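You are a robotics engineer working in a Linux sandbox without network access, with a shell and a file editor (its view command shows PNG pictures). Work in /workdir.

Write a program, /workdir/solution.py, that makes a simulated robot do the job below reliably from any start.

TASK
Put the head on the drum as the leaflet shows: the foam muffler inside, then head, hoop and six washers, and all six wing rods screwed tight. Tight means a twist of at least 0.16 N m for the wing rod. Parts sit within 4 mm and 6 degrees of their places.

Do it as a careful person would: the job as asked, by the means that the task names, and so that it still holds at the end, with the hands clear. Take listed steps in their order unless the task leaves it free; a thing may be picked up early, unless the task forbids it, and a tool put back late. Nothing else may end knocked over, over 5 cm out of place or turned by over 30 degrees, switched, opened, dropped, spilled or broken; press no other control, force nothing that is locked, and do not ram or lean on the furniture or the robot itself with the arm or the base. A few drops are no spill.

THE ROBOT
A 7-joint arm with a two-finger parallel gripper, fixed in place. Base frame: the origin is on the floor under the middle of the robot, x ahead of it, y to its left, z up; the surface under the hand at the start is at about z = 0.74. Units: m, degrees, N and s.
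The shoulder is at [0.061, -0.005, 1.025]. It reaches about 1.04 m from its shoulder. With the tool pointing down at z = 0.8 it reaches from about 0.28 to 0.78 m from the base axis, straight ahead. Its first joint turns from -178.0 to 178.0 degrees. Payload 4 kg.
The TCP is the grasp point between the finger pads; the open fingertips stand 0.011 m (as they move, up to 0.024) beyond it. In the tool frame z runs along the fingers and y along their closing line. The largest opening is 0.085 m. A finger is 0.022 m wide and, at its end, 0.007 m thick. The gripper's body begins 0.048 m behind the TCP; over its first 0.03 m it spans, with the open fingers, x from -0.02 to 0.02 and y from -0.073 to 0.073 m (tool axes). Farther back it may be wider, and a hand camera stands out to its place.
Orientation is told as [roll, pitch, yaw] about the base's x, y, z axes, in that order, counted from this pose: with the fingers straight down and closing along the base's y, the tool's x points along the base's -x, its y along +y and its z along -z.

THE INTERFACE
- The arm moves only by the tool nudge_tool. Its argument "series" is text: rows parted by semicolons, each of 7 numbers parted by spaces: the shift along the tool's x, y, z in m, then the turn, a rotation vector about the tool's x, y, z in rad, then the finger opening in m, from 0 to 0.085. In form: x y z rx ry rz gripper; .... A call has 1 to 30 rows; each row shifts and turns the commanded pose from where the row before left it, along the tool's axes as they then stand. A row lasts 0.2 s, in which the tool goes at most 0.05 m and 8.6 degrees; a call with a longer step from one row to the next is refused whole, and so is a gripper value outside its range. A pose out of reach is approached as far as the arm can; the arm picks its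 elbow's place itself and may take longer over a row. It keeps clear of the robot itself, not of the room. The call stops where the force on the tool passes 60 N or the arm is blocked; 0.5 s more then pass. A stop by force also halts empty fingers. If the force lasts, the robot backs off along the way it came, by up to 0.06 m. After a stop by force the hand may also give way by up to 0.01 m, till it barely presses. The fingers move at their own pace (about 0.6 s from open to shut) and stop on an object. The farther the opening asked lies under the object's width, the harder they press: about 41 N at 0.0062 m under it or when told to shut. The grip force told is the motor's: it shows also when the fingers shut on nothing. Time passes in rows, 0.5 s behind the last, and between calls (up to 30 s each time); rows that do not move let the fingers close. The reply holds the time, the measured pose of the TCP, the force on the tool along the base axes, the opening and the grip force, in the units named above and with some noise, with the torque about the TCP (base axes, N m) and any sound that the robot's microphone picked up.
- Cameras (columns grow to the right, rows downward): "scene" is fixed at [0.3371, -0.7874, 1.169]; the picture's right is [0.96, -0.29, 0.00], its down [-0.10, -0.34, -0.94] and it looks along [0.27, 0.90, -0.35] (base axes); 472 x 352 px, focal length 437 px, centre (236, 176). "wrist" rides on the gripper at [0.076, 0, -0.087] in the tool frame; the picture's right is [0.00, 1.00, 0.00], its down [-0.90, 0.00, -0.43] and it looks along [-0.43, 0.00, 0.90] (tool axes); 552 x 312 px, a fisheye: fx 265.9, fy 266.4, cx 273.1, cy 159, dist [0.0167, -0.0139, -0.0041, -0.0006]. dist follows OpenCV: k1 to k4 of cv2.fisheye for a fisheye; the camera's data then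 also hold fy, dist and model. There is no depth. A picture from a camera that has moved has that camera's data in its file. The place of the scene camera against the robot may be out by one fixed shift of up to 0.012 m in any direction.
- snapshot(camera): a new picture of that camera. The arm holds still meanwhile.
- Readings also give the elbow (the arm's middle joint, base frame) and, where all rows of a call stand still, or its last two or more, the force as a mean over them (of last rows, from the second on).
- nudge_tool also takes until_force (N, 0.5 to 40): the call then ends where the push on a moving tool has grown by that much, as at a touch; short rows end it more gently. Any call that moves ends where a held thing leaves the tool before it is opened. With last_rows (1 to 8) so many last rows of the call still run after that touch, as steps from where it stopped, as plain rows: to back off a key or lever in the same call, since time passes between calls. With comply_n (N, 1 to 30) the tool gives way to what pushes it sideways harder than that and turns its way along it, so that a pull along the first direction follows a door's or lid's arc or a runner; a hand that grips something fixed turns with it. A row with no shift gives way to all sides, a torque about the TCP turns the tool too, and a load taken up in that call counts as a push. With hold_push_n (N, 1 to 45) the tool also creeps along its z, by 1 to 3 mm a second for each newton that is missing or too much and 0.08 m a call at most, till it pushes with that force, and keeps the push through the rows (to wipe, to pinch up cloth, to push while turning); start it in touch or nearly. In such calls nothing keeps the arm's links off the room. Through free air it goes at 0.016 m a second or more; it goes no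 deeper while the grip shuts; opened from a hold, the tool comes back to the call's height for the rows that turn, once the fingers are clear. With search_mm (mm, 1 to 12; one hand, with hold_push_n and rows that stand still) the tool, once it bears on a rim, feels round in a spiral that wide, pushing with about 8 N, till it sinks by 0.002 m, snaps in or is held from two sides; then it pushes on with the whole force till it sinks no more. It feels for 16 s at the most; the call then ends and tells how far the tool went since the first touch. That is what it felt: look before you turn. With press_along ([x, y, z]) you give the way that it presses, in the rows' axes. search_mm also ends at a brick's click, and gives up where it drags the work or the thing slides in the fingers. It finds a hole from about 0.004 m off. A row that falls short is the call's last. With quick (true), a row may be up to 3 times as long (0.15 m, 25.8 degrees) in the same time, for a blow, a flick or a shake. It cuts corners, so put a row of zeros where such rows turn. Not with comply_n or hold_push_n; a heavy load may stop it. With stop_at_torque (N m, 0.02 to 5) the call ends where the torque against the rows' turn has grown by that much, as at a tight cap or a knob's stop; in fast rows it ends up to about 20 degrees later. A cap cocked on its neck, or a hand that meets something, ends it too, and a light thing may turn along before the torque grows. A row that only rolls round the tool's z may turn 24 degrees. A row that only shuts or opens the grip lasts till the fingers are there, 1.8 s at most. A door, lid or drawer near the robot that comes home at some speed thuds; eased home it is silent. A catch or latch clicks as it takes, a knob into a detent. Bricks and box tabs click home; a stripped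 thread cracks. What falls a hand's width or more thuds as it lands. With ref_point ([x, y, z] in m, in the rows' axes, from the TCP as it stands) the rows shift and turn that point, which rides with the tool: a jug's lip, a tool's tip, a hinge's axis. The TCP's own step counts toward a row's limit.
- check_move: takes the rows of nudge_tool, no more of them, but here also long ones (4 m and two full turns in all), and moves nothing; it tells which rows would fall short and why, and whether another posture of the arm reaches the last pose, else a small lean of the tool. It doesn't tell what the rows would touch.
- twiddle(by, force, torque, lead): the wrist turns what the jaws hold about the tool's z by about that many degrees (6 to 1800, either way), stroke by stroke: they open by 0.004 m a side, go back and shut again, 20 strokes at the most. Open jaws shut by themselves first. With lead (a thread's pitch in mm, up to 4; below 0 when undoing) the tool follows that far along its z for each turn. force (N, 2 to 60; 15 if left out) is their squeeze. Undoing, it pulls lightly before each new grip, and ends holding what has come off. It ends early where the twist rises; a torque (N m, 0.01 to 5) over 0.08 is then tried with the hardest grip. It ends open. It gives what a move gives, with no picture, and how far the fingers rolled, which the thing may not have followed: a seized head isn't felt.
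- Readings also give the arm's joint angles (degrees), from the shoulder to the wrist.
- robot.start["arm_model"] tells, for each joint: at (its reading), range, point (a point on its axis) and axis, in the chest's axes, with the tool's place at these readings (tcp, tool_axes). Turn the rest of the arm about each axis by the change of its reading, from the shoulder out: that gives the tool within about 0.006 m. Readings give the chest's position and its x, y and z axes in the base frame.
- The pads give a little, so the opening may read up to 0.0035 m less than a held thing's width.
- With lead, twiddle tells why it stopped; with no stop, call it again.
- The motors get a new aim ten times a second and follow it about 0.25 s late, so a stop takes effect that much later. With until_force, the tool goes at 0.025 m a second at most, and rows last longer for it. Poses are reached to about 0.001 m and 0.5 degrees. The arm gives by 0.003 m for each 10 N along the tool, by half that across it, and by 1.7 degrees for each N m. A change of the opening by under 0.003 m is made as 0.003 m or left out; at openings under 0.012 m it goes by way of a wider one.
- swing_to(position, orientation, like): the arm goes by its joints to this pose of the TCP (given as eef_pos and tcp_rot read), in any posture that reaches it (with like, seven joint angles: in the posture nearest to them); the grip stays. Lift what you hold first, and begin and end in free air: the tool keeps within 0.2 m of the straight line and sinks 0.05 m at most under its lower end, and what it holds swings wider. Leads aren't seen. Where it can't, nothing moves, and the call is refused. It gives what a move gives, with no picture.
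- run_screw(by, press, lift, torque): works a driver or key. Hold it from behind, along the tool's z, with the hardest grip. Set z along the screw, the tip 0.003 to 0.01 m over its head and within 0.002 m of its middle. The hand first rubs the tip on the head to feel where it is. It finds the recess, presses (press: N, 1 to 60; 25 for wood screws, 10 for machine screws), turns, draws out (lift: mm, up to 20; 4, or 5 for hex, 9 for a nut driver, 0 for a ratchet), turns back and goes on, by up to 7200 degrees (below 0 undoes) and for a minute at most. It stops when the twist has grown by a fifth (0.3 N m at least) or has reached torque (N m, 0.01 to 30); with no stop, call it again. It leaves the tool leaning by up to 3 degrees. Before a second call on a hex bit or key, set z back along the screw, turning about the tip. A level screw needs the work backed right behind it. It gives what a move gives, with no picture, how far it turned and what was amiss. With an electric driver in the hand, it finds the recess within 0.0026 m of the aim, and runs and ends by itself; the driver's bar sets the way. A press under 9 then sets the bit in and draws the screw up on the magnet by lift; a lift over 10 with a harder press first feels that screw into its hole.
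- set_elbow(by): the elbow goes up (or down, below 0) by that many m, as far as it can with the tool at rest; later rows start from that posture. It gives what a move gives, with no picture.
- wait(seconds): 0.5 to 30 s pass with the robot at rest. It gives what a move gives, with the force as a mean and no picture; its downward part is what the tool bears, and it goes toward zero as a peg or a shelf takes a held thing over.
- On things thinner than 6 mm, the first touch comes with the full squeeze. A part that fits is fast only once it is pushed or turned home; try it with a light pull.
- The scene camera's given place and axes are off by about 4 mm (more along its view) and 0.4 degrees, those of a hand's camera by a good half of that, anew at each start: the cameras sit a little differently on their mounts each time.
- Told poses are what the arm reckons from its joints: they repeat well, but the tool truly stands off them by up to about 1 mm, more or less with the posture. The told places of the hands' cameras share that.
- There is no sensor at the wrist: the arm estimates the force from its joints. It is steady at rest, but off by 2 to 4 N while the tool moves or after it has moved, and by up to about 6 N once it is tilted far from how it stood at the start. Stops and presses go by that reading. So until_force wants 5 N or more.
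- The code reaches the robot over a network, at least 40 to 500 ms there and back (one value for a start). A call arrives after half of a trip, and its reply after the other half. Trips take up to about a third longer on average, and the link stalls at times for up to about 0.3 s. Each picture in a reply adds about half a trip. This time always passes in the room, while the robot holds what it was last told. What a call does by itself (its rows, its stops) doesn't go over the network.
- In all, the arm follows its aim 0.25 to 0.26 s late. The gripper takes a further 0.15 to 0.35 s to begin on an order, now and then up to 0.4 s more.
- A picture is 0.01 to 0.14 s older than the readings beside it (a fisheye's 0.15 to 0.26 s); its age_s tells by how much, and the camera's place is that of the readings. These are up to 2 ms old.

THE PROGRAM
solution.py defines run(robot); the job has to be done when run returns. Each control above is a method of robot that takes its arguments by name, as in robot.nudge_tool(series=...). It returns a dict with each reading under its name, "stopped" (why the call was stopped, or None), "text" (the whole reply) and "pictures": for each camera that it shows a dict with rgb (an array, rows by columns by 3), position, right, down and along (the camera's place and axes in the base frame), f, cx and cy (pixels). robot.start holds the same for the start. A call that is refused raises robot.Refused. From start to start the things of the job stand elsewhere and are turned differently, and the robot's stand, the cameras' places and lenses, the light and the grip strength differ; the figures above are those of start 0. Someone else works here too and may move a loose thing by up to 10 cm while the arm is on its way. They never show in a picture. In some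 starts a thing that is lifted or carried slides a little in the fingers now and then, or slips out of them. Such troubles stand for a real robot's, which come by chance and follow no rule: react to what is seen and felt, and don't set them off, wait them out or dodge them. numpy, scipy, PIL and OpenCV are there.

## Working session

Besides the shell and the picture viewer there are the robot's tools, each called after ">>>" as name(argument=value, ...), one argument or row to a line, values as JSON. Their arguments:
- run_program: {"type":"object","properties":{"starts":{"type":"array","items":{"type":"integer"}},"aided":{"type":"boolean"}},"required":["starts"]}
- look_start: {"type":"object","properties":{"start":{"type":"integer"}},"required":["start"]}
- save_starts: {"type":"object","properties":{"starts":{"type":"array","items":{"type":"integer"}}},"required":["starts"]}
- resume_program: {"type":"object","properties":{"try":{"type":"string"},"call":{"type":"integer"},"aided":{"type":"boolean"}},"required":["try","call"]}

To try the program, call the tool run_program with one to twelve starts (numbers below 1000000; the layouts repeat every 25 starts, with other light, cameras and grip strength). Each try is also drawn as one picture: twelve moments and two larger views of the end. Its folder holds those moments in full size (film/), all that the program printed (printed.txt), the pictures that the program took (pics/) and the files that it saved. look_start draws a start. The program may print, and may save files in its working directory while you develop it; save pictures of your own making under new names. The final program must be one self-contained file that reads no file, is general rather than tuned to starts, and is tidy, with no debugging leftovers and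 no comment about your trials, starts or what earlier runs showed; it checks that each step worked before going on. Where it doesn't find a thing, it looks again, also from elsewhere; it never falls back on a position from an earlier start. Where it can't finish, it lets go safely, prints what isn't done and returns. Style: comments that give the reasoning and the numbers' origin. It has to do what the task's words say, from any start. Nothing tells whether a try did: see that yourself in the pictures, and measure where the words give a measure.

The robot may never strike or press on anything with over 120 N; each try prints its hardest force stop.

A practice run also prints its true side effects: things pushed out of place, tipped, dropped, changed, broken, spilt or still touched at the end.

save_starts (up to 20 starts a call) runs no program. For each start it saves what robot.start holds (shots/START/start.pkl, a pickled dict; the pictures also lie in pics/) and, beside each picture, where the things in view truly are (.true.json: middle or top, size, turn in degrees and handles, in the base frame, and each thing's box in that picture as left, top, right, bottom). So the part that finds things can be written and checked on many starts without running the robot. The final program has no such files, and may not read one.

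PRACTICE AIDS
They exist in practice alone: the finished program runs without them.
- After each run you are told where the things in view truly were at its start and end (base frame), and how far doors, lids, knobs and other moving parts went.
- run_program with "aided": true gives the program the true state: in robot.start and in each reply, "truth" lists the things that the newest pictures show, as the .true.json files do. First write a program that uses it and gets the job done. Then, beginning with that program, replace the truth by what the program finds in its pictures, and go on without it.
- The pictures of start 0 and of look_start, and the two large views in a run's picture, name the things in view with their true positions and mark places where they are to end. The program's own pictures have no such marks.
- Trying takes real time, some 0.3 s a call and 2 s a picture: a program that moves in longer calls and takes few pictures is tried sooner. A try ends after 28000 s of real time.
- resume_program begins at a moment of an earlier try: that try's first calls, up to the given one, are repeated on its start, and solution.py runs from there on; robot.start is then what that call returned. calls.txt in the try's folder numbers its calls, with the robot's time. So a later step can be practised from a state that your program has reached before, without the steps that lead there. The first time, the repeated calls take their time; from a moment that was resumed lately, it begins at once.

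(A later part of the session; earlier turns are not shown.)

```bash
cd /workdir && cat src/g_rods.py src/h_things.py
```

```text
# ---------------------------------------------------------------------------- finding the wing rods

class Rod:
    """A wing rod. Its frame sits in the middle of the wing, with z toward the tip and x along the wing.
    The wing is 32 x 7 mm and reaches from z = -7 to 9 mm, then come a neck, a collar and the shank."""
    TOP, COLLAR, TIP = -0.007, 0.023, 0.058
    SHAPE = Shape([np.array([(sx * x, sy * 0.0035, z) for sx in (-1, 1) for sy in (-1, 1) for x, z in
                             ((0.0145, -0.007), (0.016, -0.005), (0.016, 0.0035), (0.0145, 0.0055), (0.005, 0.009))]),
                   barrel(0.0038, 0.009, 0.02, 12), barrel(0.0063, 0.02, COLLAR, 12),
                   np.vstack([barrel(0.00225, COLLAR, 0.054, 12), ring(0.001, TIP, n=6)])], "rod")
    STEM_SHAPE = Shape(SHAPE.parts[2:], "rod")
    # Balls that fill the wing and the stem.
    WING = np.array([(x, y, z, 0.0015) for x in np.linspace(-0.0135, 0.0135, 6) for y in (-0.002, 0.002)
                     for z in (-0.005, -0.0005, 0.004)])
    STEM = np.array([(0, 0, z, 0.004 if z < 0.023 else 0.00225) for z in np.linspace(0.011, 0.056, 16)])
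    BALLS = np.vstack([WING, STEM])

    def __init__(self, p, R, hole=None, merit=0.0, share=0.0):
        self.p, self.R, self.hole, self.merit, self.share = p, R, hole, merit, share
        self.axis, self.tip = R[:, 2], p + R[:, 2] * self.TIP
        self.score = merit + 400 * share        # a rod in plain view has about 650
        neck, collar = p + 0.007 * self.axis, p + self.COLLAR * self.axis
        self.solids = [Box(p, R, [0.016, 0.0035, 0.007]), Cylinder(neck, collar, 0.005),
                       Cylinder(collar, self.tip, 0.00225)]

    def polished(self, views, play):
        p, R, share = fit(views, self.SHAPE, self.p, self.R, play, spans=(3, 2, 2))
        return Rod(p, R, self.hole, self.merit, share)


def rod_merit(views, evidence, places, axes):
    """For rods at these poses: the area (mm2, as a mean over the pictures) of rod-like pixels that each
    would cover, less that of others."""
    points = places[:, None] + Rod.BALLS[:, :3] @ axes.transpose(0, 2, 1)
    n, merit = len(Rod.WING), np.zeros(len(places))
    for view, image in zip(views, evidence):
        sight = np.abs(unit(places.mean(0) - view.origin) @ axes)
        pixels = view.project(points)
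        values = view.sample(image, pixels) * view.shows(points, pixels)
        merit += values[:, :n].mean(1) * (sight @ [7 * 14, 32 * 14, 32 * 7])
        merit += values[:, n:] @ Rod.STEM[:, 3] * 6000 * np.sqrt(1.0001 - sight[:, 2] ** 2)
    return merit / len(views)


def loose_rod(views, evidence, spot, solids, seed):
    """The rod that best fits the pictures with its wing near the spot: random tries, narrowed down in
    rounds about the best few of them. Cutting into a solid or floating costs merit."""
    rng = np.random.default_rng(seed)
    axes = Rotation.random(1500, rng).as_matrix()
    axes = axes[(axes[:, 2, 2] < 0.5) & (spot[2] + Rod.TIP * axes[:, 2, 2] > TABLE - 0.008)]
    places = spot + rng.normal(0, 0.002 * (seed + 1), (len(axes), 3))
    for spread, kept in ((1, 24), (0.8, 16), (0.6, 10), (0.45, 6), (0.3, 4), (0.2, 3), (0.1, 2), (0, 1)):
        gap = clearance(places, axes, Rod.BALLS, solids)
        merit = rod_merit(views, evidence, places, axes) - 20000 * np.maximum(np.abs(gap) - 0.0015, 0)
        best = np.resize(np.argsort(-merit)[:kept], 300)
        size = spread * (np.arange(300) >= kept)[:, None] * rng.uniform(0.3, 1.2, (300, 1))
        places = places[best] + size * rng.normal(0, 0.003, (300, 3))
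        axes = axes[best] @ Rotation.from_rotvec(size * rng.normal(0, [0.12, 0.12, 0.5], (300, 3))).as_matrix()
    return Rod(places[0], axes[0], None, merit.max()).polished(views, [0.002] * 3 + [8] * 3)


def standing_rod(views, evidence, place, hole=None):
    """The upright rod that best fits the pictures with its wing at this place."""
    axes = np.array([frame(-UP, heading(yaw)) for yaw in range(0, 180, 5)])
    merit = rod_merit(views, evidence, np.tile(place, (len(axes), 1)), axes)
    return Rod(place, axes[merit.argmax()], hole, merit.max()).polished(views, [0.002, 0.002, 0, 0, 0, 8])


def rod_evidence(view):
    return (cv2.GaussianBlur(view.rod, (0, 0), 1.0) - 0.4) * view.free


def erase(view, image, parts):
    """Blanks what the picture shows of these convex parts."""
    mask = np.zeros(image.shape, np.uint8)
    for part in parts:
        cv2.fillConvexPoly(mask, cv2.convexHull(view.project(part).round().astype(np.int32)), 1)
    image[cv2.dilate(mask, np.ones((5, 5))) > 0] = 0


def seen_hole(view, hole):
    """Where an empty hole of the rack shows in the picture, if it does."""
    if angle(view.origin - hole, UP) < 35:
        p, _, share = fit([view], HOLE, hole, np.eye(3), [0.006, 0.006, 0, 0, 0, 0], (7, 4, 2, 2))
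        around = view.project(p + ring(0.0055))        # bare wood, or it is a rod's neck in its collar
        if share > 0.85 and view.sample(view.free, around).min() > 0.5 and view.sample(view.rod, around).mean() < 0.25:
            return p
    return None


def racked_rod(views, evidence, board, k):
    """The rod that stands in this hole of the rack, if any."""
    hole = board.rack_holes[k]
    place = hole + UP * Rod.COLLAR
    near = [i for i, view in enumerate(views) if all(view.shows(p, view.project(p)) for p in place + ring(0.008, n=4))]
    near = sorted(near, key=lambda i: np.linalg.norm(views[i].origin - place))[:4]
    if not near or any(seen_hole(views[i], hole) is not None for i in near):
        return None
    rod = standing_rod([views[i] for i in near], [evidence[i] for i in near], place, k)
    REJECT(rod, rod.merit > 25 and rod.share > 0.55)
    return rod if rod.merit > 25 and rod.share > 0.55 else None


def find_rods(views, board, corner, far_corner, others, chrome, least):
    """All rods of at least that score whose wings are in this part of the board's frame and not in one of
    the other things. The chrome parts of the drum look like rods, and are blanked."""
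    evidence, rods = [rod_evidence(view) for view in views], []
    for view, image in zip(views, evidence):
        erase(view, image, chrome)

    def note(rod):
        rods.append(rod)
        for view, image in zip(views, evidence):
            erase(view, image, [rod.p + part @ rod.R.T for part in Rod.SHAPE.parts])

    def blobs(points):
        return votes(views, [cv2.GaussianBlur(image, (0, 0), 3.5) for image in evidence], points)

    for k, hole in enumerate(board.rack_holes):
        if np.all((corner < board.local(hole)[:2]) & (board.local(hole)[:2] < far_corner)):
            rod = racked_rod(views, evidence, board, k)
            if rod is not None:
                note(rod)
    solids = board.solids + others
    points = board.grid(corner, far_corner, 0.004, np.arange(TABLE + 0.004, 0.86, 0.005))
    # A wing is at most half its length off what it rests on, or a neck's length over the rack.
    gap = gaps(points[:, None], 0, board.solids)
    points = points[(gap > 0.002) & ((gap < 0.018) | (board.rack.distance(points) < 0.03))]
    points = points[gaps(points[:, None], 0, others) > 0.002]
    for spot in peaks(points, blobs(points), 0.05, 0.012)[:40]:
        near = [k for k, view in enumerate(views) if view.shows(spot, view.project(spot))]
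        near = sorted(near, key=lambda k: np.linalg.norm(views[k].origin - spot))[:4]
        if len(near) < 2 or blobs(spot[None])[0] < 0.04:        # it was part of a rod found before
            continue
        tries = []
        for seed in range(5):
            tries.append(loose_rod([views[k] for k in near], [evidence[k] for k in near], spot, solids, seed))
            rod = max(tries, key=lambda rod: rod.score)
            if rod.share > 0.65 or rod.merit < 25 * seed:       # plainly right, or nothing there
                break
        REJECT(rod, rod.merit > 90 and rod.share > 0.3 and rod.score > least)
        if rod.merit > 90 and rod.share > 0.3 and rod.score > least:
            note(rod)
    return rods


# ---------------------------------------------------------------------------- finding the other things

def six(radius=0.121):
    """The places of the lugs or the ears about the drum's axis."""
    return np.array([radius * heading(60 * k) for k in range(6)])


def marks(*rings):
    return np.vstack([np.column_stack([points, np.full(len(points), weight / len(points))])
                      for points, weight in rings])


def spots(inner, outer):
    """Marks for six round steel parts: paint at the inner radius and none at the outer, away from the drum."""
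    on = np.vstack([ring(inner, centre=c, n=4) for c in six()])
    off = np.vstack([ring(outer, centre=c, n=6) for c in six()])
    return marks((on, 1), (off[np.hypot(off[:, 0], off[:, 1]) > 0.12], -1))


# The frames of the shell, the hoop and the head are at the lugs' tops, the ears' tops and the film.
LUG_TOP, EAR_TOP, FILM_TOP, SHELL_FLOOR = 0.812, 0.828, 0.830, 0.766        # with all parts in place
EAR_ON_BOARD, FILM_ON_PEDESTAL = 0.768, 0.800
SHELL = Shape([ring(r, centre=c) for c in six() for r in (0.008, 0.0045)], solid=False, core=0.116)
HOOP = Shape([ring(r, centre=c) for c in six() for r in (0.012, 0.0047)], solid=False, core=0.116)
EAR = Shape([ring(r, centre=(0.121, 0)) for r in (0.012, 0.0047)], solid=False, core=0.116)
EAR_RIM = Shape(EAR.parts[:1], solid=False, core=0.116)
HEAD = Shape([ring(0.032, n=48), barrel(0.107, -0.013, -0.004, 96)], solid=False)
HOLE = Shape([ring(0.0028)], "dark")
WASHER = Shape([barrel(0.008, -0.0045, 0.0045)], "red")      # its body; a stem goes 3 mm further down
MUFFLER = Shape([barrel(0.0275, -0.0305, 0.0305, 48)], "foam")
STANDING_MUFFLER = Shape(MUFFLER.parts + [ring(0.0275, 0.0305, n=48)], "foam", solid=False)
PATTERNS = {SHELL: ("steel", spots(0.0055, 0.012), range(0, 60, 2)),
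            HOOP: ("steel", spots(0.0085, 0.016), range(0, 60, 2)),
            HEAD: ("dark", marks((ring(0.027), 1), (ring(0.012), 0.5), (ring(0.038), -1.5)), [0])}
FLAT = [0.003, 0.003, 0, 0, 0, 2]       # play for a thing that lies level at a known height
FREE = [0.005, 0.005, 0.008, 6, 6, 2]


def find_round(views, shape, guess):
    """The pose of the shell, the hoop or the head, or None: first it is sought level and near the guess,
    then as far off as someone may have moved it, then at any height and tilted."""
    paint, pattern, yaws = PATTERNS[shape]
    lifts = np.arange(0.752, 0.86, 0.012) - guess[2]
    for reach, lifts, play in ((0.012, [0], FLAT), (0.12, [0], FLAT), (0.09, lifts, FREE)):
        p, R = seek(views, paint, pattern, guess, reach, yaws, lifts)
        p, R, share = fit(views, shape, p, R, play, (4, 3, 2, 2) if play is FLAT else (14, 10, 7, 5, 3, 2, 2))
        LOG('   round', round(share, 2), p.round(4), round(bearing(R[:, 0]), 2), 'tilt %.1f' % angle(R[:, 2], UP))
        if share > 0.55:
            return p, R
    return None


def red_spots(view):
    """The pixels at the middles of red blobs, with their areas."""
    red = ndimage.binary_fill_holes((view.red > 0.12) & (view.warm > 0.25) & (view.free > 0))
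    _, _, stats, centres = cv2.connectedComponentsWithStats(red.astype(np.uint8))
    return zip(centres[1:], stats[1:, cv2.CC_STAT_AREA])


def level_washers(view, z):
    """The washers that stand level with their middles at this height, wholly in the picture."""
    found = []
    for pixel, area in red_spots(view):
        p = view.on_level(pixel, z)
        radius = 0.008 * view.focal[0] / np.linalg.norm(p - view.origin)
        if 0.7 < area / (np.pi * radius ** 2) < 1.9:
            p, _, share = fit([view], WASHER, p, np.eye(3), FLAT, (3, 2, 2))
            if share > 0.6 and view.sample(view.free, view.project(p + ring(0.01))).min() > 0.5:
                found.append(p)
    return found


def calibrate(views, board):
    """The camera's seat error and the board's place that best explain where the row of washers shows in
    pictures taken with the hand turned different ways. None if too few washers show."""
    z, seen = Board.STRIP_TOP + 0.0045, []
    for view in views:
        for p in level_washers(view, z):
            k = np.argmin([np.linalg.norm(p - seat) for seat in board.washer_seats])
            if np.linalg.norm(p - board.washer_seats[k]) < 0.022:
                seen.append((view, k, view.project(p)))
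    if len(seen) < 8:
        return None
    # How far the camera may sit off (as stated), and the board as its outline gave it.
    play = np.array([0.002, 0.002, 0.003, 0.004, 0.004, 0.004, 0.1, 0.1, 10])

    def misses(x):
        for view in views:
            view.seat(x[:6] * play[:6])
        seats = board.moved(*(x[6:] * play[6:])).washer_seats
        return np.concatenate([(view.project(at(seats[k], z)) - pixel) / 0.3 for view, k, pixel in seen] + [x])

    x = least_squares(misses, np.zeros(9), loss="soft_l1").x
    LOG('cal', len(seen), np.abs(misses(x)[:-9]).mean() * .3, x * play)
    return x[:6] * play[:6], board.moved(*(x[6:] * play[6:]))


def aligned(views, board):
    """The board turned about its washers and shifted so that the rack's holes are where they show."""
    pairs = [(seat, seat, 0.1) for seat in board.washer_seats]
    pairs += [(hole, seen_hole(view, hole), 1) for view in views for hole in board.rack_holes]
    pairs = [pair for pair in pairs if pair[1] is not None]

    def misses(x):
        other = board.moved(*x)
        return np.concatenate([(other.place(*board.local(old)) - new)[:2] * weight / 0.0005
                               for old, new, weight in pairs])

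    LOG('aligned', len(pairs) - 6)
    return board.moved(*least_squares(misses, np.zeros(3), loss="cauchy", x_scale=[1e-3, 1e-3, 0.1]).x)


def find_muffler(views, board, corner, far_corner):
    """The muffler's pose, standing or lying in this part of the board's frame, or None."""
    points = board.grid(corner, far_corner, 0.008, [0.768, 0.784, 0.797, 0.83])
    scores = votes(views, [cv2.GaussianBlur(view.foam, (0, 0), 14) for view in views], points)
    for spot in peaks(points, scores, 0.3, 0.04)[:3]:
        near = sorted(views, key=lambda view: np.linalg.norm(view.origin - spot))[:3]
        options = [fit(near, MUFFLER, spot, R, [0.01] * 3 + [12] * 3, (14, 9, 5, 3, 2, 2))
                   for R in [np.eye(3)] + [frame(heading(yaw), UP) for yaw in range(0, 180, 30)]]
        p, R, share = max(options, key=lambda option: option[2])
        LOG('   muffler', np.round([o[2] for o in options], 2), p.round(4), round(angle(R[:, 2], UP)))
        if share > 0.36:        # in its black ring, half of its outline hardly shows
            if abs(R[2, 2]) > 0.85:
                upright = frame(R[:, 2] * np.sign(R[2, 2]), R[:, 1])
                p, R, share = fit(near, STANDING_MUFFLER, p, upright, [0.003] * 3 + [5] * 3, (3, 2, 2, 2))
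            return p, R
    return None


def find_cloths(views, board):
    """The cloths beyond either end of the board, as heaps."""
    heaps = []
    for near, far in ((0.42, 0.7), (-0.7, -0.42)):
        points = board.grid((-0.36, near), (0.2, far), 0.012, np.arange(0.746, 0.81, 0.012))
        points = points[votes(views, [view.cloth for view in views], points) > 0.55]
        if len(points):
            heaps.append(Heap(points, 0.008))
    return heaps
```

```bash
cd /workdir && cat src/i_plan.py src/j_bench.py
```

```text
# ---------------------------------------------------------------------------- planning grasps

class Hold:
    """A way to take a thing: the tool's pose, the thing's width between the pads, the opening to come in
    with, the way out, the thing's pose and its bulk as balls, the opening to shut to, and how far the
    opening may then read off the width."""

    def __init__(self, p, R, width, opening, way, thing_p, thing_R, balls, squeeze=0.0, slack=0.004):
        self.p, self.R, self.width, self.opening, self.way = p, R, width, opening, way
        self.balls, self.squeeze, self.slack, self.crowded = balls, squeeze, slack, False
        self.inner_p, self.inner_R = R.T @ (thing_p - p), R.T @ thing_R

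    def load(self):
        return np.column_stack([self.inner_p + self.balls[:, :3] @ self.inner_R.T, self.balls[:, 3]])

    def tool_pose(self, p, R):
        """Where the tool has to be for the thing to have this pose."""
        axes = R @ self.inner_R.T
        return p - axes @ self.inner_p, axes

    def thing_pose(self, p, R):
        return p + R @ self.inner_p, R @ self.inner_R


def patch(half, low, high):
    return np.array([(u, s) for u in np.arange(0.0005 - half, half, 0.001) for s in np.arange(low, high, 0.001)])


class Face:
    """Where the pads can bear on a small thing: the width between them, the turns of the closing line about
    the thing's z, the face as points (a millimetre apart, across and along that z), how many of them make
    a sure hold, and points that the pads must stay off. `origin` and `axes` may replace the thing's frame."""

    def __init__(self, width, rolls, points, enough, off_limits=np.zeros((0, 2)), origin=(0, 0, 0), axes=np.eye(3)):
        self.width, self.rolls, self.points, self.enough = width, rolls, points, enough
        self.off_limits, self.origin, self.axes = off_limits, origin, axes

    def holds(self, thing):
        """Tool poses that put the pads on this face and point downward: the places, the axes, how sure each
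        hold is (up to 1), and a number shared by those with the same axes."""
        shifts = np.array([(x, z) for x in np.arange(-0.012, 0.0121, 0.002) for z in np.arange(-0.012, 0.0121, 0.001)])
        p, R, middle = thing.p + thing.R @ self.origin, thing.R @ self.axes, self.points.mean(0)
        found = []
        for roll, swing in product(self.rolls, range(-180, 180, 15)):
            axes = R @ turn(UP, roll - 90) @ turn([0, 1, 0], swing)
            if axes[2, 2] > -0.4 or abs(axes[2, 1]) > 0.45:
                continue
            c, s = heading(swing)[:2]

            def covered(plane):
                across, along = ((plane - middle) @ [[c, s], [-s, c]]).T
                return ((np.abs(across - shifts[:, :1]) < 0.011) & (along < shifts[:, 1:])).sum(1)

            sure = np.minimum(covered(self.points) / self.enough, 1) * (covered(self.off_limits) == 0)
            for (x, z), value in zip(shifts[sure > 0.65], sure[sure > 0.65]):
                tcp = p + R[:, 2] * middle[1] + axes @ [x, 0, z - tip_reach(self.width)]
                # Of equally sure holds, those in the middle of the pads forgive most.
                found.append((tcp, axes, value - 5 * abs(x) - 2 * abs(z - 0.006), roll * 1000 + swing))
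        return [np.array(column) for column in zip(*found)]


# A rod can be taken by its wing's ends or flats, by its shank or, as a last resort, from wing to tip.
ENDS = Face(0.032, [0, 180], patch(0.0035, -0.0045, 0.004), 50)
FLATS = Face(0.007, [90, 270], patch(0.015, -0.0065, 0.006), 150, patch(0.006, 0.012, 0.024))
SHANK = Face(0.0045, range(0, 360, 15), patch(0.005, 0.026, 0.054), 170, patch(0.008, 0.0, 0.025))
LENGTH = Face(0.065, [90, 270], patch(0.002, -0.0015, 0.002), 21, origin=(0, 0, 0.0255), axes=turn([1, 0, 0], 90))


def small_holds(thing, faces, fixed, loose, arm, upright):
    """Holds on a rod or a washer that the hand can reach and leave, best first. `fixed` solids must not be
    touched, but the fingertips may go down to a floor; `loose` ones are avoided where that can be. With
    `upright`, holds count less the more the tool would have to lean to stand the thing up."""
    options = []
    for face in faces:
        columns = face.holds(thing)
        if not columns:
            continue
        opening = max(face.width + 0.008, 0.015)
        hand = hand_shape(opening)
        fine = clearance(columns[0], columns[1], hand_shape(face.width)[TIP_CORNERS], fixed) > -0.0002
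        places, axes, sure, group = [column[fine] for column in columns]
        if not len(places):
            continue
        room = clearance(places + UP * 0.003, axes, hand, fixed)
        elbow_room = clearance(places + UP * 0.003, axes, hand, loose)
        lean = np.degrees(np.arccos(-axes[:, 2, 2]))
        merit = 3 * sure + 700 * np.minimum(room, 0.003) + 600 * np.clip(elbow_room, -0.003, 0.003) - (lean / 50) ** 2
        if upright:
            merit -= (np.degrees(np.arccos(np.clip(axes[:, :, 2] @ thing.axis, -1, 1))) / 55) ** 2
            merit += 0.7 * (axes[:, :, 0] @ thing.axis > -0.3)         # the camera sees the tip
        merit[room < 0.0012] = -np.inf
        for g in np.unique(group):
            i = np.flatnonzero(group == g)[np.argmax(merit[group == g])]
            if np.isfinite(merit[i]):
                options.append((merit[i], places[i], axes[i], face.width, opening, elbow_room[i]))
    lying = clearance(thing.p, thing.R, thing.BALLS, fixed)
    for merit, p, R, width, opening, elbow_room in sorted(options, key=lambda option: -option[0]):
        if not arm.reaches(p, R):
            continue
        for way in [UP] if thing.hole is not None else [UP, -R[:, 2], unit(UP - 3 * at(R[:, 2], 0))]:
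            path = np.array([way * d for d in (0.008, 0.016, 0.025, 0.035, 0.05)]
                            + [way * 0.05 + UP * h for h in (0.02, 0.05)])
            if clearance(p + path, R, hand_shape(opening), fixed).min() > 0.001 \
                    and clearance(p + path, R, hand_shape(opening), loose).min() > min(elbow_room, 0.001) - 0.001 \
                    and clearance(thing.p + path, thing.R, thing.BALLS, fixed).min() > min(lying, 0) - 0.001 \
                    and arm.reaches(p + path[-2], R):
                hold = Hold(p, R, width, opening, way, thing.p, thing.R, thing.BALLS)
                hold.crowded = elbow_room < 0
                yield hold
                break


def balls_of(points, radius):
    return np.column_stack([points, np.full(len(points), radius)])


def ranked(holds, fixed, arm, least_gap):
    """Of (cost, hold) pairs, the holds that the hand can come in to and lift from, best first."""
    options = []
    for cost, hold in holds:
        path = hold.p + np.outer([0, 0.012, 0.025, 0.05], hold.way)
        gap = clearance(path, hold.R, hand_shape(hold.opening), fixed).min()
        postures = arm.postures(hold.p, hold.R) if gap > least_gap else []
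        if postures and arm.reaches(path[-1], hold.R):
            options.append((cost + 4000 * max(0.008 - gap, 0) + arm.strain(postures[0]), len(options), hold))
    return [hold for *_, hold in sorted(options)]


def muffler_holds(p, R):
    """(Cost, hold) pairs for the muffler: across its round side or, where it lies, across its ends."""
    balls = np.array([(0, 0, z, 0.029) for z in (-0.015, 0.015)])
    slants = [(0, 0)] + list(product((15, 30, 45, 60, 70), (0, 180)))
    for yaw, (lean, roll) in product(bearing(R[:, 2]) + np.arange(0, 360, 15), slants):
        axes = tool(yaw, lean, roll)
        along = abs(axes[:, 1] @ R[:, 2])
        if (along < 0.1 or along > 0.99) and (lean < 50 or abs(R[2, 2]) < 0.5):
            # The pads bear over the middle of a lying muffler and on the upper half of a standing one.
            tcp = p - axes[:, 2] * 0.008 + R[:, 2] * R[2, 2] * 0.006
            width = 0.055 if along < 0.1 else 0.061
            yield 0.3 * lean, Hold(tcp, axes, width, width + 0.02, UP, p, R, balls, width - 0.017)


def head_holds(p, R):
    """(Cost, hold) pairs for the head: one pad 10 mm under its ring and one on top. The hand's body keeps
    off the table only if the fingers point down a little; the head tips into line as they shut."""
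    balls = balls_of(np.vstack([ring(0.1, -0.007), ring(0.05, -0.007, n=12)]), 0.008)
    for azimuth in range(0, 360, 4):
        for dip in (23, 30):
            under = p + R @ (-0.107 * heading(azimuth) - 0.013 * UP)
            across = R @ (np.sin(np.radians(dip)) * heading(azimuth) + np.cos(np.radians(dip)) * UP)
            for side in (1, -1):
                axes = R @ tool(azimuth, 90 - dip, 90 * side)
                tcp, up = under + across * 0.009 + axes[:, 2] * (0.01 - tip_reach(0.018)), axes[:, 1] * side
                yield 10 * (dip - 23), Hold(tcp, axes, 0.014, 0.036, -axes[:, 2], tcp + 0.0045 * up + 0.1195 * axes[:, 2],
                                            frame(up, np.cross(up, axes[:, 2])), balls, slack=0.01)


def hoop_holds(p, R, depth):
    """(Cost, hold) pairs for the hoop: from above, on its wall between two ears."""
    balls = balls_of(np.vstack([ring(0.105, -0.006), six()]), 0.01)
    for azimuth in range(30, 360, 60):
        for side in (90, -90):
            tcp = p + R @ (0.1043 * heading(azimuth) + UP * (0.016 - depth + tip_reach(0.003)))
            yield 0, Hold(tcp, R @ tool(azimuth + side), 0.004, 0.024, R[:, 2], p, R, balls)


def best_placing(hold, poses, solids, arm, least_gap):
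    """Of the thing's poses (cost, place, axes), the number of the one that the hand can best bring it down to
    and let go at; None if there is none."""
    options = []
    for k, (cost, p, R) in enumerate(poses):
        p, R = hold.tool_pose(p, R)
        gap = clearance(p + np.outer([0, 0.02], UP), R, hand_shape(hold.opening), solids).min()
        if gap > least_gap:
            # The last joint is near its limit when the camera is on the robot's side of the tool.
            inward = -unit(at(p, 0)) @ R[:, 0]
            options.append((cost + 4000 * max(0.008 - gap, 0) + 10 * inward, k, p, R))
    found = []
    for cost, k, p, R in sorted(options, key=lambda option: option[0]):
        postures = arm.postures(p, R)
        if postures and arm.reaches(p + UP * 0.04, R):
            found.append((cost + arm.strain(postures[0]), k))
            if len(found) == 25:
                break
    return min(found)[1] if found else None


# ---------------------------------------------------------------------------- looking about

class Bench:
    """What is known of the things on the table, and the ways to look at them."""

    def __init__(self, robot):
        self.robot, self.arm = robot, Arm(robot)
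        self.mount = np.zeros(6)
        self.gain = colour_gain(robot.start["pictures"]["wrist"]["rgb"])
        self.board = self.shell = self.head = self.hoop = self.muffler = None
        self.rods, self.cloths = [], []
        self.washers, self.screwed = {}, {}     # on the drum, by the number of the lug

    def parts(self):
        """The drum's parts as solids, but for the rods."""
        solids = []
        if self.shell is not None:
            p, R = self.shell
            solids += [post(p, Board.TOP, 0.829, 0.1015, 0.0945),
                       post(p, Board.TOP, SHELL_FLOOR + 0.003, 0.1)]
            solids += [Box(p + R @ (lug * 0.94) - UP * 0.02, R @ turn(UP, 60 * k), [0.016, 0.008, 0.02])
                       for k, lug in enumerate(six())]
        if self.head is not None:
            p, R = self.head
            solids += [Cylinder(p - 0.013 * R[:, 2], p, 0.107)]
        if self.hoop is not None:
            p, R = self.hoop
            solids += [Cylinder(p - 0.014 * R[:, 2], p + 0.016 * R[:, 2], 0.106, 0.103)]
            solids += [Cylinder(p + R @ (ear - 0.003 * UP), p + R @ ear, 0.012) for ear in six()]
        if self.muffler is not None:
            p, R = self.muffler
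            solids += [Cylinder(p - 0.0305 * R[:, 2], p + 0.0305 * R[:, 2], 0.0275)]
        return solids + [post(p, EAR_TOP, EAR_TOP + 0.009, 0.008) for p in self.washers.values()]

    def chrome(self):
        """The hoop, the lugs and the glossy shell, as convex parts."""
        (p, R), (centre, axes) = self.hoop, self.shell
        wall = [np.vstack([barrel(r, -0.015, 0.017, 36)[[k, (k + 1) % 36, k + 36, (k + 1) % 36 + 36]]
                           for r in (0.101, 0.11)]) for k in range(36)]
        return [p + part @ R.T for part in wall + [ear + ring(0.014, n=8) for ear in six()]] \
            + [centre + part @ axes.T for part in [lug + barrel(0.009, -0.04, 0, 8) for lug in six()]
               + [barrel(0.103, Board.TOP - LUG_TOP, 0.017)]]

    def fixed(self):
        """All that the hand must not touch."""
        standing = [rod for rod in self.rods if rod.hole is not None] + list(self.screwed.values())
        return self.board.solids + [self.board.leaflet] + self.parts() + [s for rod in standing for s in rod.solids]

    def loose(self):
        """What takes no harm from a light touch."""
        return self.cloths + [solid for rod in self.rods if rod.hole is None for solid in rod.solids]

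    def solids(self):
        return self.fixed() + self.loose() if self.board else []

    def lugs(self):
        return self.shell[0] + six() @ self.shell[1].T

    def free_places(self, room):
        """Places on the table before the board with that much room about them, each with a cost."""
        places = self.board.grid((-0.27, -0.3), (-0.22, 0.4), 0.04, [TABLE])
        gap = np.min([solid.distance(places + UP * 0.02) for solid in self.solids()], 0)
        return [(300 * max(0.1 - g, 0), p) for g, p in zip(gap, places) if g > room and 0.4 < np.hypot(*p[:2]) < 0.62]

    def go(self, p, R):
        self.arm.travel(p, R, self.solids())

    def picture(self, screened=False):
        """A picture from where the hand is. `screened` takes the shell and the head to hide what is behind."""
        arm = self.arm
        arm.rest()          # the picture is up to 0.26 s older than the readings
        screens = list(self.board.solids) if self.board else []
        if screened:
            screens += [post(self.shell[0], Board.TOP, 0.829, 0.1015),
                        Cylinder(self.head[0] - 0.013 * self.head[1][:, 2], self.head[0], 0.107)]
        reply = self.robot.snapshot(camera="wrist")
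        KEEP(self, reply)
        return View(reply["pictures"]["wrist"], self.mount, self.gain, (arm.p, arm.R, arm.opening), screens)

    def vantage(self, eye, target, yaws):
        """A pose of the tool that has its camera at the eye and the target clear of the fingers in the
        picture, or None. The camera is best on the far side of the tool, for the last joint's sake."""
        arm, solids, hand = self.arm, self.solids(), hand_shape(0.085)
        options = [tool(bearing(eye) + 180 + yaw, -lean) for yaw in yaws for lean in (12, 2, 24, -10, 36, -22, 48)]
        if len(yaws) > 1 and abs(arm.q[6]) < 70 and arm.aim_R[2, 2] < -0.85:
            options.insert(0, arm.aim_R)
        found = []
        for R in options:
            x, y, z = R.T @ unit(target - eye)
            p = eye - R @ CAMERA
            if 5 < np.degrees(np.arctan2(-x, z)) < 29 and abs(y) < 0.45 and clearance(p, R, hand, solids) > 0.016:
                found += [(arm.kin.awkward(q), len(found), p, R) for q in arm.postures(p, R)[:1]]
                if found and (found[-1][0] < 20 or len(found) == 4):
                    break
        return min(found)[2:] if found else None

    def looks(self, target, offsets, most=9, screened=False, yaws=(0, 25, -25, 50, -50, 80, -80, 115, -115)):
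        """Pictures of the target from these offsets in the board's axes, or from higher up or nearer to the
        robot if need be; but no two from nearly the same place."""
        views = []
        for offset in offsets:
            eye = target + self.board.axes @ offset
            eyes = [eye + UP * up - unit(at(eye, 0)) * back for up, back in
                    ((0, 0), (0.02, 0), (0, 0.03), (0.04, 0), (0.02, 0.06), (0.07, 0.03), (0.04, 0.12), (0.1, 0.2))]
            poses = (self.vantage(eye, target, yaws) for eye in eyes
                     if all(angle(eye - target, view.origin - target) > 14 for view in views))
            pose = next(filter(None, poses), None)
            if pose is not None:
                self.arm.grip = 0.085
                self.go(*pose)
                views.append(self.picture(screened))
            if len(views) == most:
                break
        if not views:
            raise Mishap("there is no place to look from")
        return views

    def look_down(self, target, yaws):
        """A picture of a small thing with the tool upright and the camera all but straight over it. Thus an
        error in its height hardly shifts it, and the camera's own error is the same wherever it is used."""
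        options = []
        for yaw in yaws:
            R = tool(yaw)
            p = target + UP * 0.175 + R @ ([0.015, 0, 0] - CAMERA)
            postures = self.arm.postures(p, R)
            if postures and clearance(p, R, hand_shape(round(self.arm.grip, 3)), self.solids()) > 0.008:
                options.append((self.arm.strain(postures[0]) + 0.2 * abs(postures[0][6]), yaw, p, R))
        if not options:
            return self.looks(target, [(0, 0, 0.18)])[0]
        self.go(*min(options, key=lambda option: option[0])[2:])
        return self.picture()

    def find_the_board(self):
        """The board from the first picture or, failing that, from pictures all round."""
        arm = self.arm
        views = [View(self.robot.start["pictures"]["wrist"], self.mount, self.gain, (arm.p, arm.R, arm.opening))]
        board, share = find_board(views)
        for azimuth in (0, 45, -45, 85, -85):
            if share > 0.28:
                break
            self.go(0.5 * heading(azimuth) + UP * 1.08, tool(azimuth + 180, -15))
            views.append(self.picture())
            board, share = find_board(views)
        if share <= 0.28:
            raise Failed("the work board is not in sight")
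        self.set_board(board)

    def set_board(self, board):
        """Until they are looked at, the big parts are taken to be where the board has room for them."""
        self.board = board
        self.shell = board.place(0.035, 0, LUG_TOP), board.axes
        self.hoop = board.place(0.025, -0.295, EAR_ON_BOARD), board.axes
        self.head = board.place(0.022, 0.295, FILM_ON_PEDESTAL), board.axes

    def calibrate(self):
        views = []
        for shift in (0.0, 0.03, -0.03):
            row = self.board.place(Board.ROW, -0.29 + shift, Board.STRIP_TOP)
            for yaw, offset in ((-85, (0, -0.03, 0.2)), (0, (0, 0, 0.18)), (85, (0, 0.03, 0.2))):
                views += self.looks(row, [offset], yaws=[yaw])
            result = calibrate(views, self.board)
            if result is not None:
                self.mount = result[0]
                self.set_board(result[1])
                return
        raise Failed("the washers are not in sight")

    def tour(self, wide):
        """Pictures of the table before the board and of the board about the rack or, with `wide`, of all."""
        front = (-0.52, -0.38, -0.23, -0.08, 0.07, 0.21, 0.34, 0.47) if wide else (-0.22, -0.09, 0.05, 0.2, 0.33, 0.46)
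        stops = [(-0.25, b) for b in front] + [(-0.085, b) for b in reversed(front) if wide or b > -0.1]
        stops += [(0.08, b) for b in front if wide]
        views = []
        for a, b in stops:
            with suppress(Mishap):      # the far corners may be out of reach
                views += self.looks(self.board.place(a + 0.02, b, 0.76), [(-0.02, 0, 0.25)], screened=True)
        return views

    def survey(self, wide=False):
        """Looks for the cloths and the rods; gives the pictures."""
        views = self.tour(wide)
        self.cloths = find_cloths(views, self.board)
        self.board = aligned(views, self.board)
        corners = ((-0.38, -0.62), (0.2, 0.6)) if wide else ((-0.35, -0.25), (0.03, 0.55))
        self.rods = find_rods(views, self.board, *corners, self.parts() + self.cloths, self.chrome(), 250)
        SHOW(self, 'survey')
        return views

    def study(self, p, least):
        """Looks closely at the rods about a place, from the side that the rack doesn't hide, and gives the
        one nearest to it, if any has that score."""
        a, b, _ = self.board.local(p)
        side = 1 if a > Board.ROW else -1
        offsets = [(u * side, v, 0.155) for u, v in ((0.012, -0.055), (0.055, 0), (0.012, 0.055), (0, 0), (-0.05, 0))]
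        views = self.looks(p, offsets, 3, screened=True)
        found = find_rods(views, self.board, (a - 0.075, b - 0.075), (a + 0.075, b + 0.075),
                          self.parts() + self.cloths, self.chrome(), least)
        self.rods = found + [rod for rod in self.rods if (rod.hole is not None or np.linalg.norm(rod.p - p) > 0.035)
                             and all(np.linalg.norm(rod.p - new.p) > 0.018 for new in found)]
        SHOW(self, 'study', found)
        return min([rod for rod in found if rod.hole is None and np.linalg.norm(rod.p - p) < 0.05],
                   key=lambda rod: np.linalg.norm(rod.p - p), default=None)

    def over(self, p):
        return self.looks(p, [(-0.02, -0.06, 0.25), (-0.02, 0.06, 0.25), (-0.1, 0, 0.25)], 2)

    def locate(self, shape, guess):
        """Looks for the shell, the head or the hoop about the guess, then all over the board."""
        places = [guess] + [self.board.place(a, b, guess[2]) for a in (0.02, -0.17) for b in (0.3, 0.15, 0, -0.15, -0.3)]
        for place in sorted(places, key=lambda place: np.linalg.norm(place - guess)):
            views = self.over(place)
            pose = find_round(views, shape, place)
            if pose is not None and np.linalg.norm((pose[0] - place)[:2]) > 0.03:
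                views = self.over(pose[0])
                pose = find_round(views, shape, pose[0])
            if pose is not None:
                ROUND(self, shape, pose, views)
                return pose
        raise Failed("a part of the drum is not in sight")

    def locate_muffler(self, guess):
        """Looks closely for the muffler about the guess, or else all over the table first."""
        for _ in range(4):
            if guess is None:
                pose = find_muffler(self.tour(wide=True), self.board, (-0.38, -0.6), (0.2, 0.6))
            else:
                a, b, _ = self.board.local(guess)
                views = self.looks(guess, [(0, -0.07, 0.2), (-0.07, 0, 0.2), (0, 0.07, 0.2)])
                pose = find_muffler(views, self.board, (a - 0.15, b - 0.2), (a + 0.15, b + 0.2))
                if pose is not None and np.linalg.norm(pose[0] - guess) < 0.04:
                    self.muffler = pose
                    MUFF(self, pose)
                    return
            guess = pose and pose[0]
        raise Failed("the muffler is not in sight")
```

```bash
cd /workdir && cat src/k_hand.py src/l_rack.py
```

```text
# ---------------------------------------------------------------------------- taking and putting down

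class Hand:
    """Takes things, lets go of them, and gets clear after a mishap."""

    def __init__(self, bench):
        self.bench, self.arm = bench, bench.arm
        self.hold = self.lost_at = None

    def grip(self, hold):
        """Comes in along the hold's way and shuts the fingers; a mishap if they don't find the thing."""
        arm, bench = self.arm, self.bench
        arm.grip = hold.opening
        bench.go(hold.p + hold.way * 0.05, hold.R)
        arm.move(hold.p + hold.way * 0.012, step=0.015, until_force=12)
        if not arm.stopped:
            arm.refine()
            # Heights are known to a millimetre or two, so a hold that reaches to the floor feels for it.
            floor = clearance(hold.p, hold.R, hand_shape(hold.width)[TIP_CORNERS], bench.board.solids)
            feel = floor < 0.002 and hold.way[2] > 0.5
            last = [(hold.p + UP * 0.003, hold.R), (hold.p - UP * (floor + 0.004), hold.R)] if feel else [(hold.p, hold.R)]
            arm.follow(last, step=0.002 if feel else 0.004, until_force=6 if feel else 9)
            ST(arm, 'down floor %.4f off %s' % (floor, (arm.p - hold.p).round(4)))
            if feel and arm.stopped:
                arm.shift(UP * (floor + tip_reach(hold.width) - tip_reach(hold.opening)))
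        if np.linalg.norm(arm.p - hold.p) < 0.007:
            arm.set_grip(hold.squeeze)
            ST(arm, 'shut')
            if self.has(hold):
                self.hold, arm.load = hold, hold.load()
                return
        self.let_go(hold.opening, hold.way)
        raise Mishap("the fingers missed a thing")

    def has(self, hold):
        arm = self.arm
        if hold.squeeze > 0.02:     # foam yields to the opening asked, and shows only by its force
            return arm.reply["grasp_force"] > 1.5
        return arm.opening > 0.0015 and abs(arm.opening - hold.width) < hold.slack

    def take(self, hold, lift=0.07):
        """Grips a thing and lifts it."""
        arm = self.arm
        self.grip(hold)
        out = hold.p + (hold.way if hold.way[2] > 0.5 else UP) * 0.05
        arm.follow([(out, hold.R), (out + UP * (lift - 0.05), hold.R)], step=0.012)
        ST(arm, 'lifted')
        arm.report_trouble()
        if not self.has(hold):
            raise Mishap("a thing slipped from the fingers")

    def let_go(self, opening, way=UP):
        arm = self.arm
        arm.set_grip(opening)
        self.hold, arm.load = None, np.zeros((0, 4))
        arm.shift(way * 0.05, step=0.012)

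    def lay_down(self, pose, opening=None):
        """Brings the held thing down to a pose, or as far as it goes, and lets go."""
        p, R = self.hold.tool_pose(*pose)
        self.bench.go(p + UP * 0.03, R)
        self.arm.move(p, step=0.005, until_force=6)
        self.let_go(opening or self.hold.opening)

    def feel_in(self, p, R, depth, offsets):
        """Lowers the held rod's tip into a hole, which is so far over the tool's place p, trying these
        offsets in turn. Gives the offset at which it went in, or None."""
        arm = self.arm
        for offset in offsets:
            arm.move(p + offset + UP * (depth + 0.004), R, step=0.004)
            arm.report_trouble()
            arm.move(p + offset, step=0.003, until_force=6)
            ST(arm, 'probe %s depth %.4f' % (offset * 1000, p[2] + depth - arm.p[2]))
            if not self.has(self.hold):
                raise Mishap("a rod slipped from the fingers")
            if arm.p[2] < p[2] + depth - 0.008:
                return offset
            arm.move(at(arm.aim_p, p[2] + depth + 0.004))
        return None

    def get_clear(self):
        """Puts back what is still in the fingers, and lifts the hand."""
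        arm, hold = self.arm, self.hold
        arm.rest()
        arm.rebase()
        if hold is not None and self.has(hold):
            try:
                self.bench.go(hold.p + UP * 0.06, hold.R)
                arm.move(hold.p - UP * 0.002, step=0.005, until_force=6)
            except Failed:
                arm.move(at(arm.p, TABLE), step=0.005, until_force=6)
            self.let_go(hold.opening, hold.way)
        self.hold, arm.load = None, np.zeros((0, 4))
        arm.set_grip(max(arm.opening + 0.006, 0.03))
        arm.move(arm.raised(arm.p, arm.R, arm.q, 0.93)[0], step=0.02)

    @contextmanager
    def mending(self):
        """Runs one try at a step, and gets clear if it ends in a mishap. If a thing was lost, it notes where."""
        self.lost_at = None
        try:
            yield
        except Mishap as mishap:
            LOG('MISHAP', mishap, 't', self.arm.reply['clock'])
            if self.hold is not None and not self.has(self.hold):
                self.lost_at = self.hold.thing_pose(self.arm.p, self.arm.R)[0]
                DROPPED(self.bench)
            self.get_clear()


# ---------------------------------------------------------------------------- standing the rods in the rack

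class Racking:
    """The rods lie about, but can be screwed in only when held from above. So each is taken with the tool
    leaning toward its tip, turned upright and stood in the rack. One that lies badly for that is first
    laid down elsewhere."""
    DEPTH = 0.016       # how far into its hole a rod is put before it is let slide home

    def __init__(self, hand):
        self.hand, self.bench, self.arm = hand, hand.bench, hand.arm

    def hole_poses(self, holes):
        """Poses of a rod put into these holes, each with a cost: far holes are a last resort, and rods
        that still lie by a hole would be harder to get at."""
        bench, poses = self.bench, []
        for k in holes:
            hole = bench.board.rack_holes[k]
            cost = 30 * (not self.arm.reaches(hole + UP * 0.09, tool(bearing(hole) + 180)))
            cost += sum(12 for rod in bench.rods if rod.hole is None and np.linalg.norm((rod.p - hole)[:2]) < 0.06)
            poses += [(cost, hole + UP * (Rod.TIP - self.DEPTH), frame(-UP, heading(yaw)))
                      for yaw in range(0, 360, 15)]
        return poses

    def table_poses(self, rod):
        """Poses of the rod laid on free table with its tip pointing away from the robot."""
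        poses, flat = [], at(rod.axis, 0) + 1e-6
        level = turn_onto(rod.axis, 0.8 * unit(flat) + 0.2 * rod.axis) @ rod.R
        for cost, p in self.bench.free_places(0.06):
            for yaw in (-60, -35, 35, 60):
                R = turn(UP, bearing(p) + yaw - bearing(level[:, 2])) @ level
                low = clearance(p, R, Rod.BALLS, [])
                poses.append((cost + 30 * np.linalg.norm(p - rod.p), p + UP * (0.003 - low), R))
        return poses

    def plan(self, rod, force):
        """A hold on the rod, the hole to put it in (None for the table) and its pose there; or None. Only
        with `force` may the fingers push other rods aside."""
        bench, arm = self.bench, self.arm
        rods, bench.rods = bench.rods, [other for other in bench.rods if other is not rod]
        fixed, loose = bench.fixed(), bench.loose()
        holes = [k for k in range(6) if all(other.hole != k for other in rods)]
        ways = (((ENDS, FLATS), True, self.hole_poses(holes), 0.003),
                ((ENDS, FLATS, SHANK, LENGTH), False, self.table_poses(rod), -0.001))
        bench.rods = rods
        for faces, upright, poses, least_gap in ways:
            for hold in islice(small_holds(rod, faces, fixed, loose, arm, upright), 8):
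                k = None if hold.crowded and not force else best_placing(hold, poses, fixed + loose, arm, least_gap)
                if k is not None:
                    return hold, holes[k // 24] if upright else None, poses[k][1:]
        return None

    def stand(self, k, pose):
        """Brings the held rod over hole k, looks at its tip and the hole, and puts it in. The camera can't
        tell how far off the tip is, so that way is felt out. False if the hole isn't found."""
        arm, bench, hold = self.arm, self.bench, self.hand.hold
        p, R = hold.tool_pose(*pose)
        bench.go(p + UP * (self.DEPTH + 0.008), R)
        view = bench.picture()
        rod = Rod(*hold.thing_pose(arm.p, arm.R))
        place, axes, share = fit([view], Rod.STEM_SHAPE, rod.p, rod.R, [0.0007] * 3 + [3] * 3, (8, 5, 3, 2, 2))
        tip = Rod(place, axes).tip if share > 0.4 else rod.tip
        hole = bench.board.rack_holes[k]
        seen, _, clear = fit([view], HOLE, hole, np.eye(3), [0.001] * 3 + [0] * 3, (5, 3, 2))
        miss = at((seen if clear > 0.6 else hole) - tip, 0)
        LOG('   hover share %.2f tip moved %s hole %.2f moved %s miss %s' % (share, (tip - rod.tip).round(4), clear, (seen - hole).round(4), miss.round(4)))
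        TRUE_ROD(bench, hold)
        ahead = unit(at(hole - view.origin, 0))
        offsets = [(x * ahead + y * np.cross(UP, ahead)) / 1000 for x, y in
                   ((0, 0), (-2, 0), (2, 0), (-4, 0), (4, 0), (1, 2), (1, -2), (-1, 2), (-1, -2), (-6, 0), (6, 0))]
        return self.hand.feel_in(at(arm.p + miss, p[2]), R, self.DEPTH, offsets) is not None

    def move(self, rod, hold, k, pose):
        hand, bench = self.hand, self.bench
        PLAN(rod, hold, k, pose)
        bench.rods.remove(rod)
        try:
            hand.take(hold)
        except Mishap:
            bench.rods.append(rod)
            raise
        if k is not None and self.stand(k, pose):
            hand.let_go(hold.opening)
            bench.rods.append(Rod(pose[0] - UP * (Rod.TIP - Rod.COLLAR - self.DEPTH), pose[1], k))
            return
        if k is not None:
            self.arm.shift(UP * 0.03)
            poses = self.table_poses(rod)
            k = best_placing(hold, poses, bench.solids(), self.arm, -0.001)
            if k is None:
                raise Mishap("there is no room to lay a rod down")
            pose = poses[k][1:]
        hand.lay_down(pose)
        bench.rods.append(Rod(*pose))

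    def run(self, force):
        """Racks the loose rods that can be got at, those nearest to the rack first, while it is empty."""
        bench, passed = self.bench, []
        for _ in range(16):
            waiting = [rod for rod in bench.rods if rod.hole is None
                       and all(np.linalg.norm(rod.p - p) > 0.015 for p in passed)]
            if not waiting:
                return
            rod = min(waiting, key=lambda rod: bench.board.rack.distance(rod.p))
            with self.hand.mending():
                rod = bench.study(rod.p + 0.012 * rod.axis, 300 if force else 375)
                plan = rod and self.plan(rod, force)
                if plan:
                    self.move(rod, *plan)
                elif rod:
                    LOG('no plan', bench.board.local(rod.p))
                    passed.append(rod.p)
            if self.hand.lost_at is not None:
                bench.rods.append(Rod(at(self.hand.lost_at, Board.TOP), np.eye(3)))      # to be looked for there

    def rack_all(self):
        """Goes on till pictures show a rod in the rack for each lug that has none."""
        bench = self.bench
        for _ in range(4):
            for force in (False, False, True):
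                self.run(force)
            bench.survey()
            if len(bench.rods) + len(bench.screwed) < 6:
                bench.survey(wide=True)
            if sum(rod.hole is not None for rod in bench.rods) + len(bench.screwed) >= 6:
                return
```

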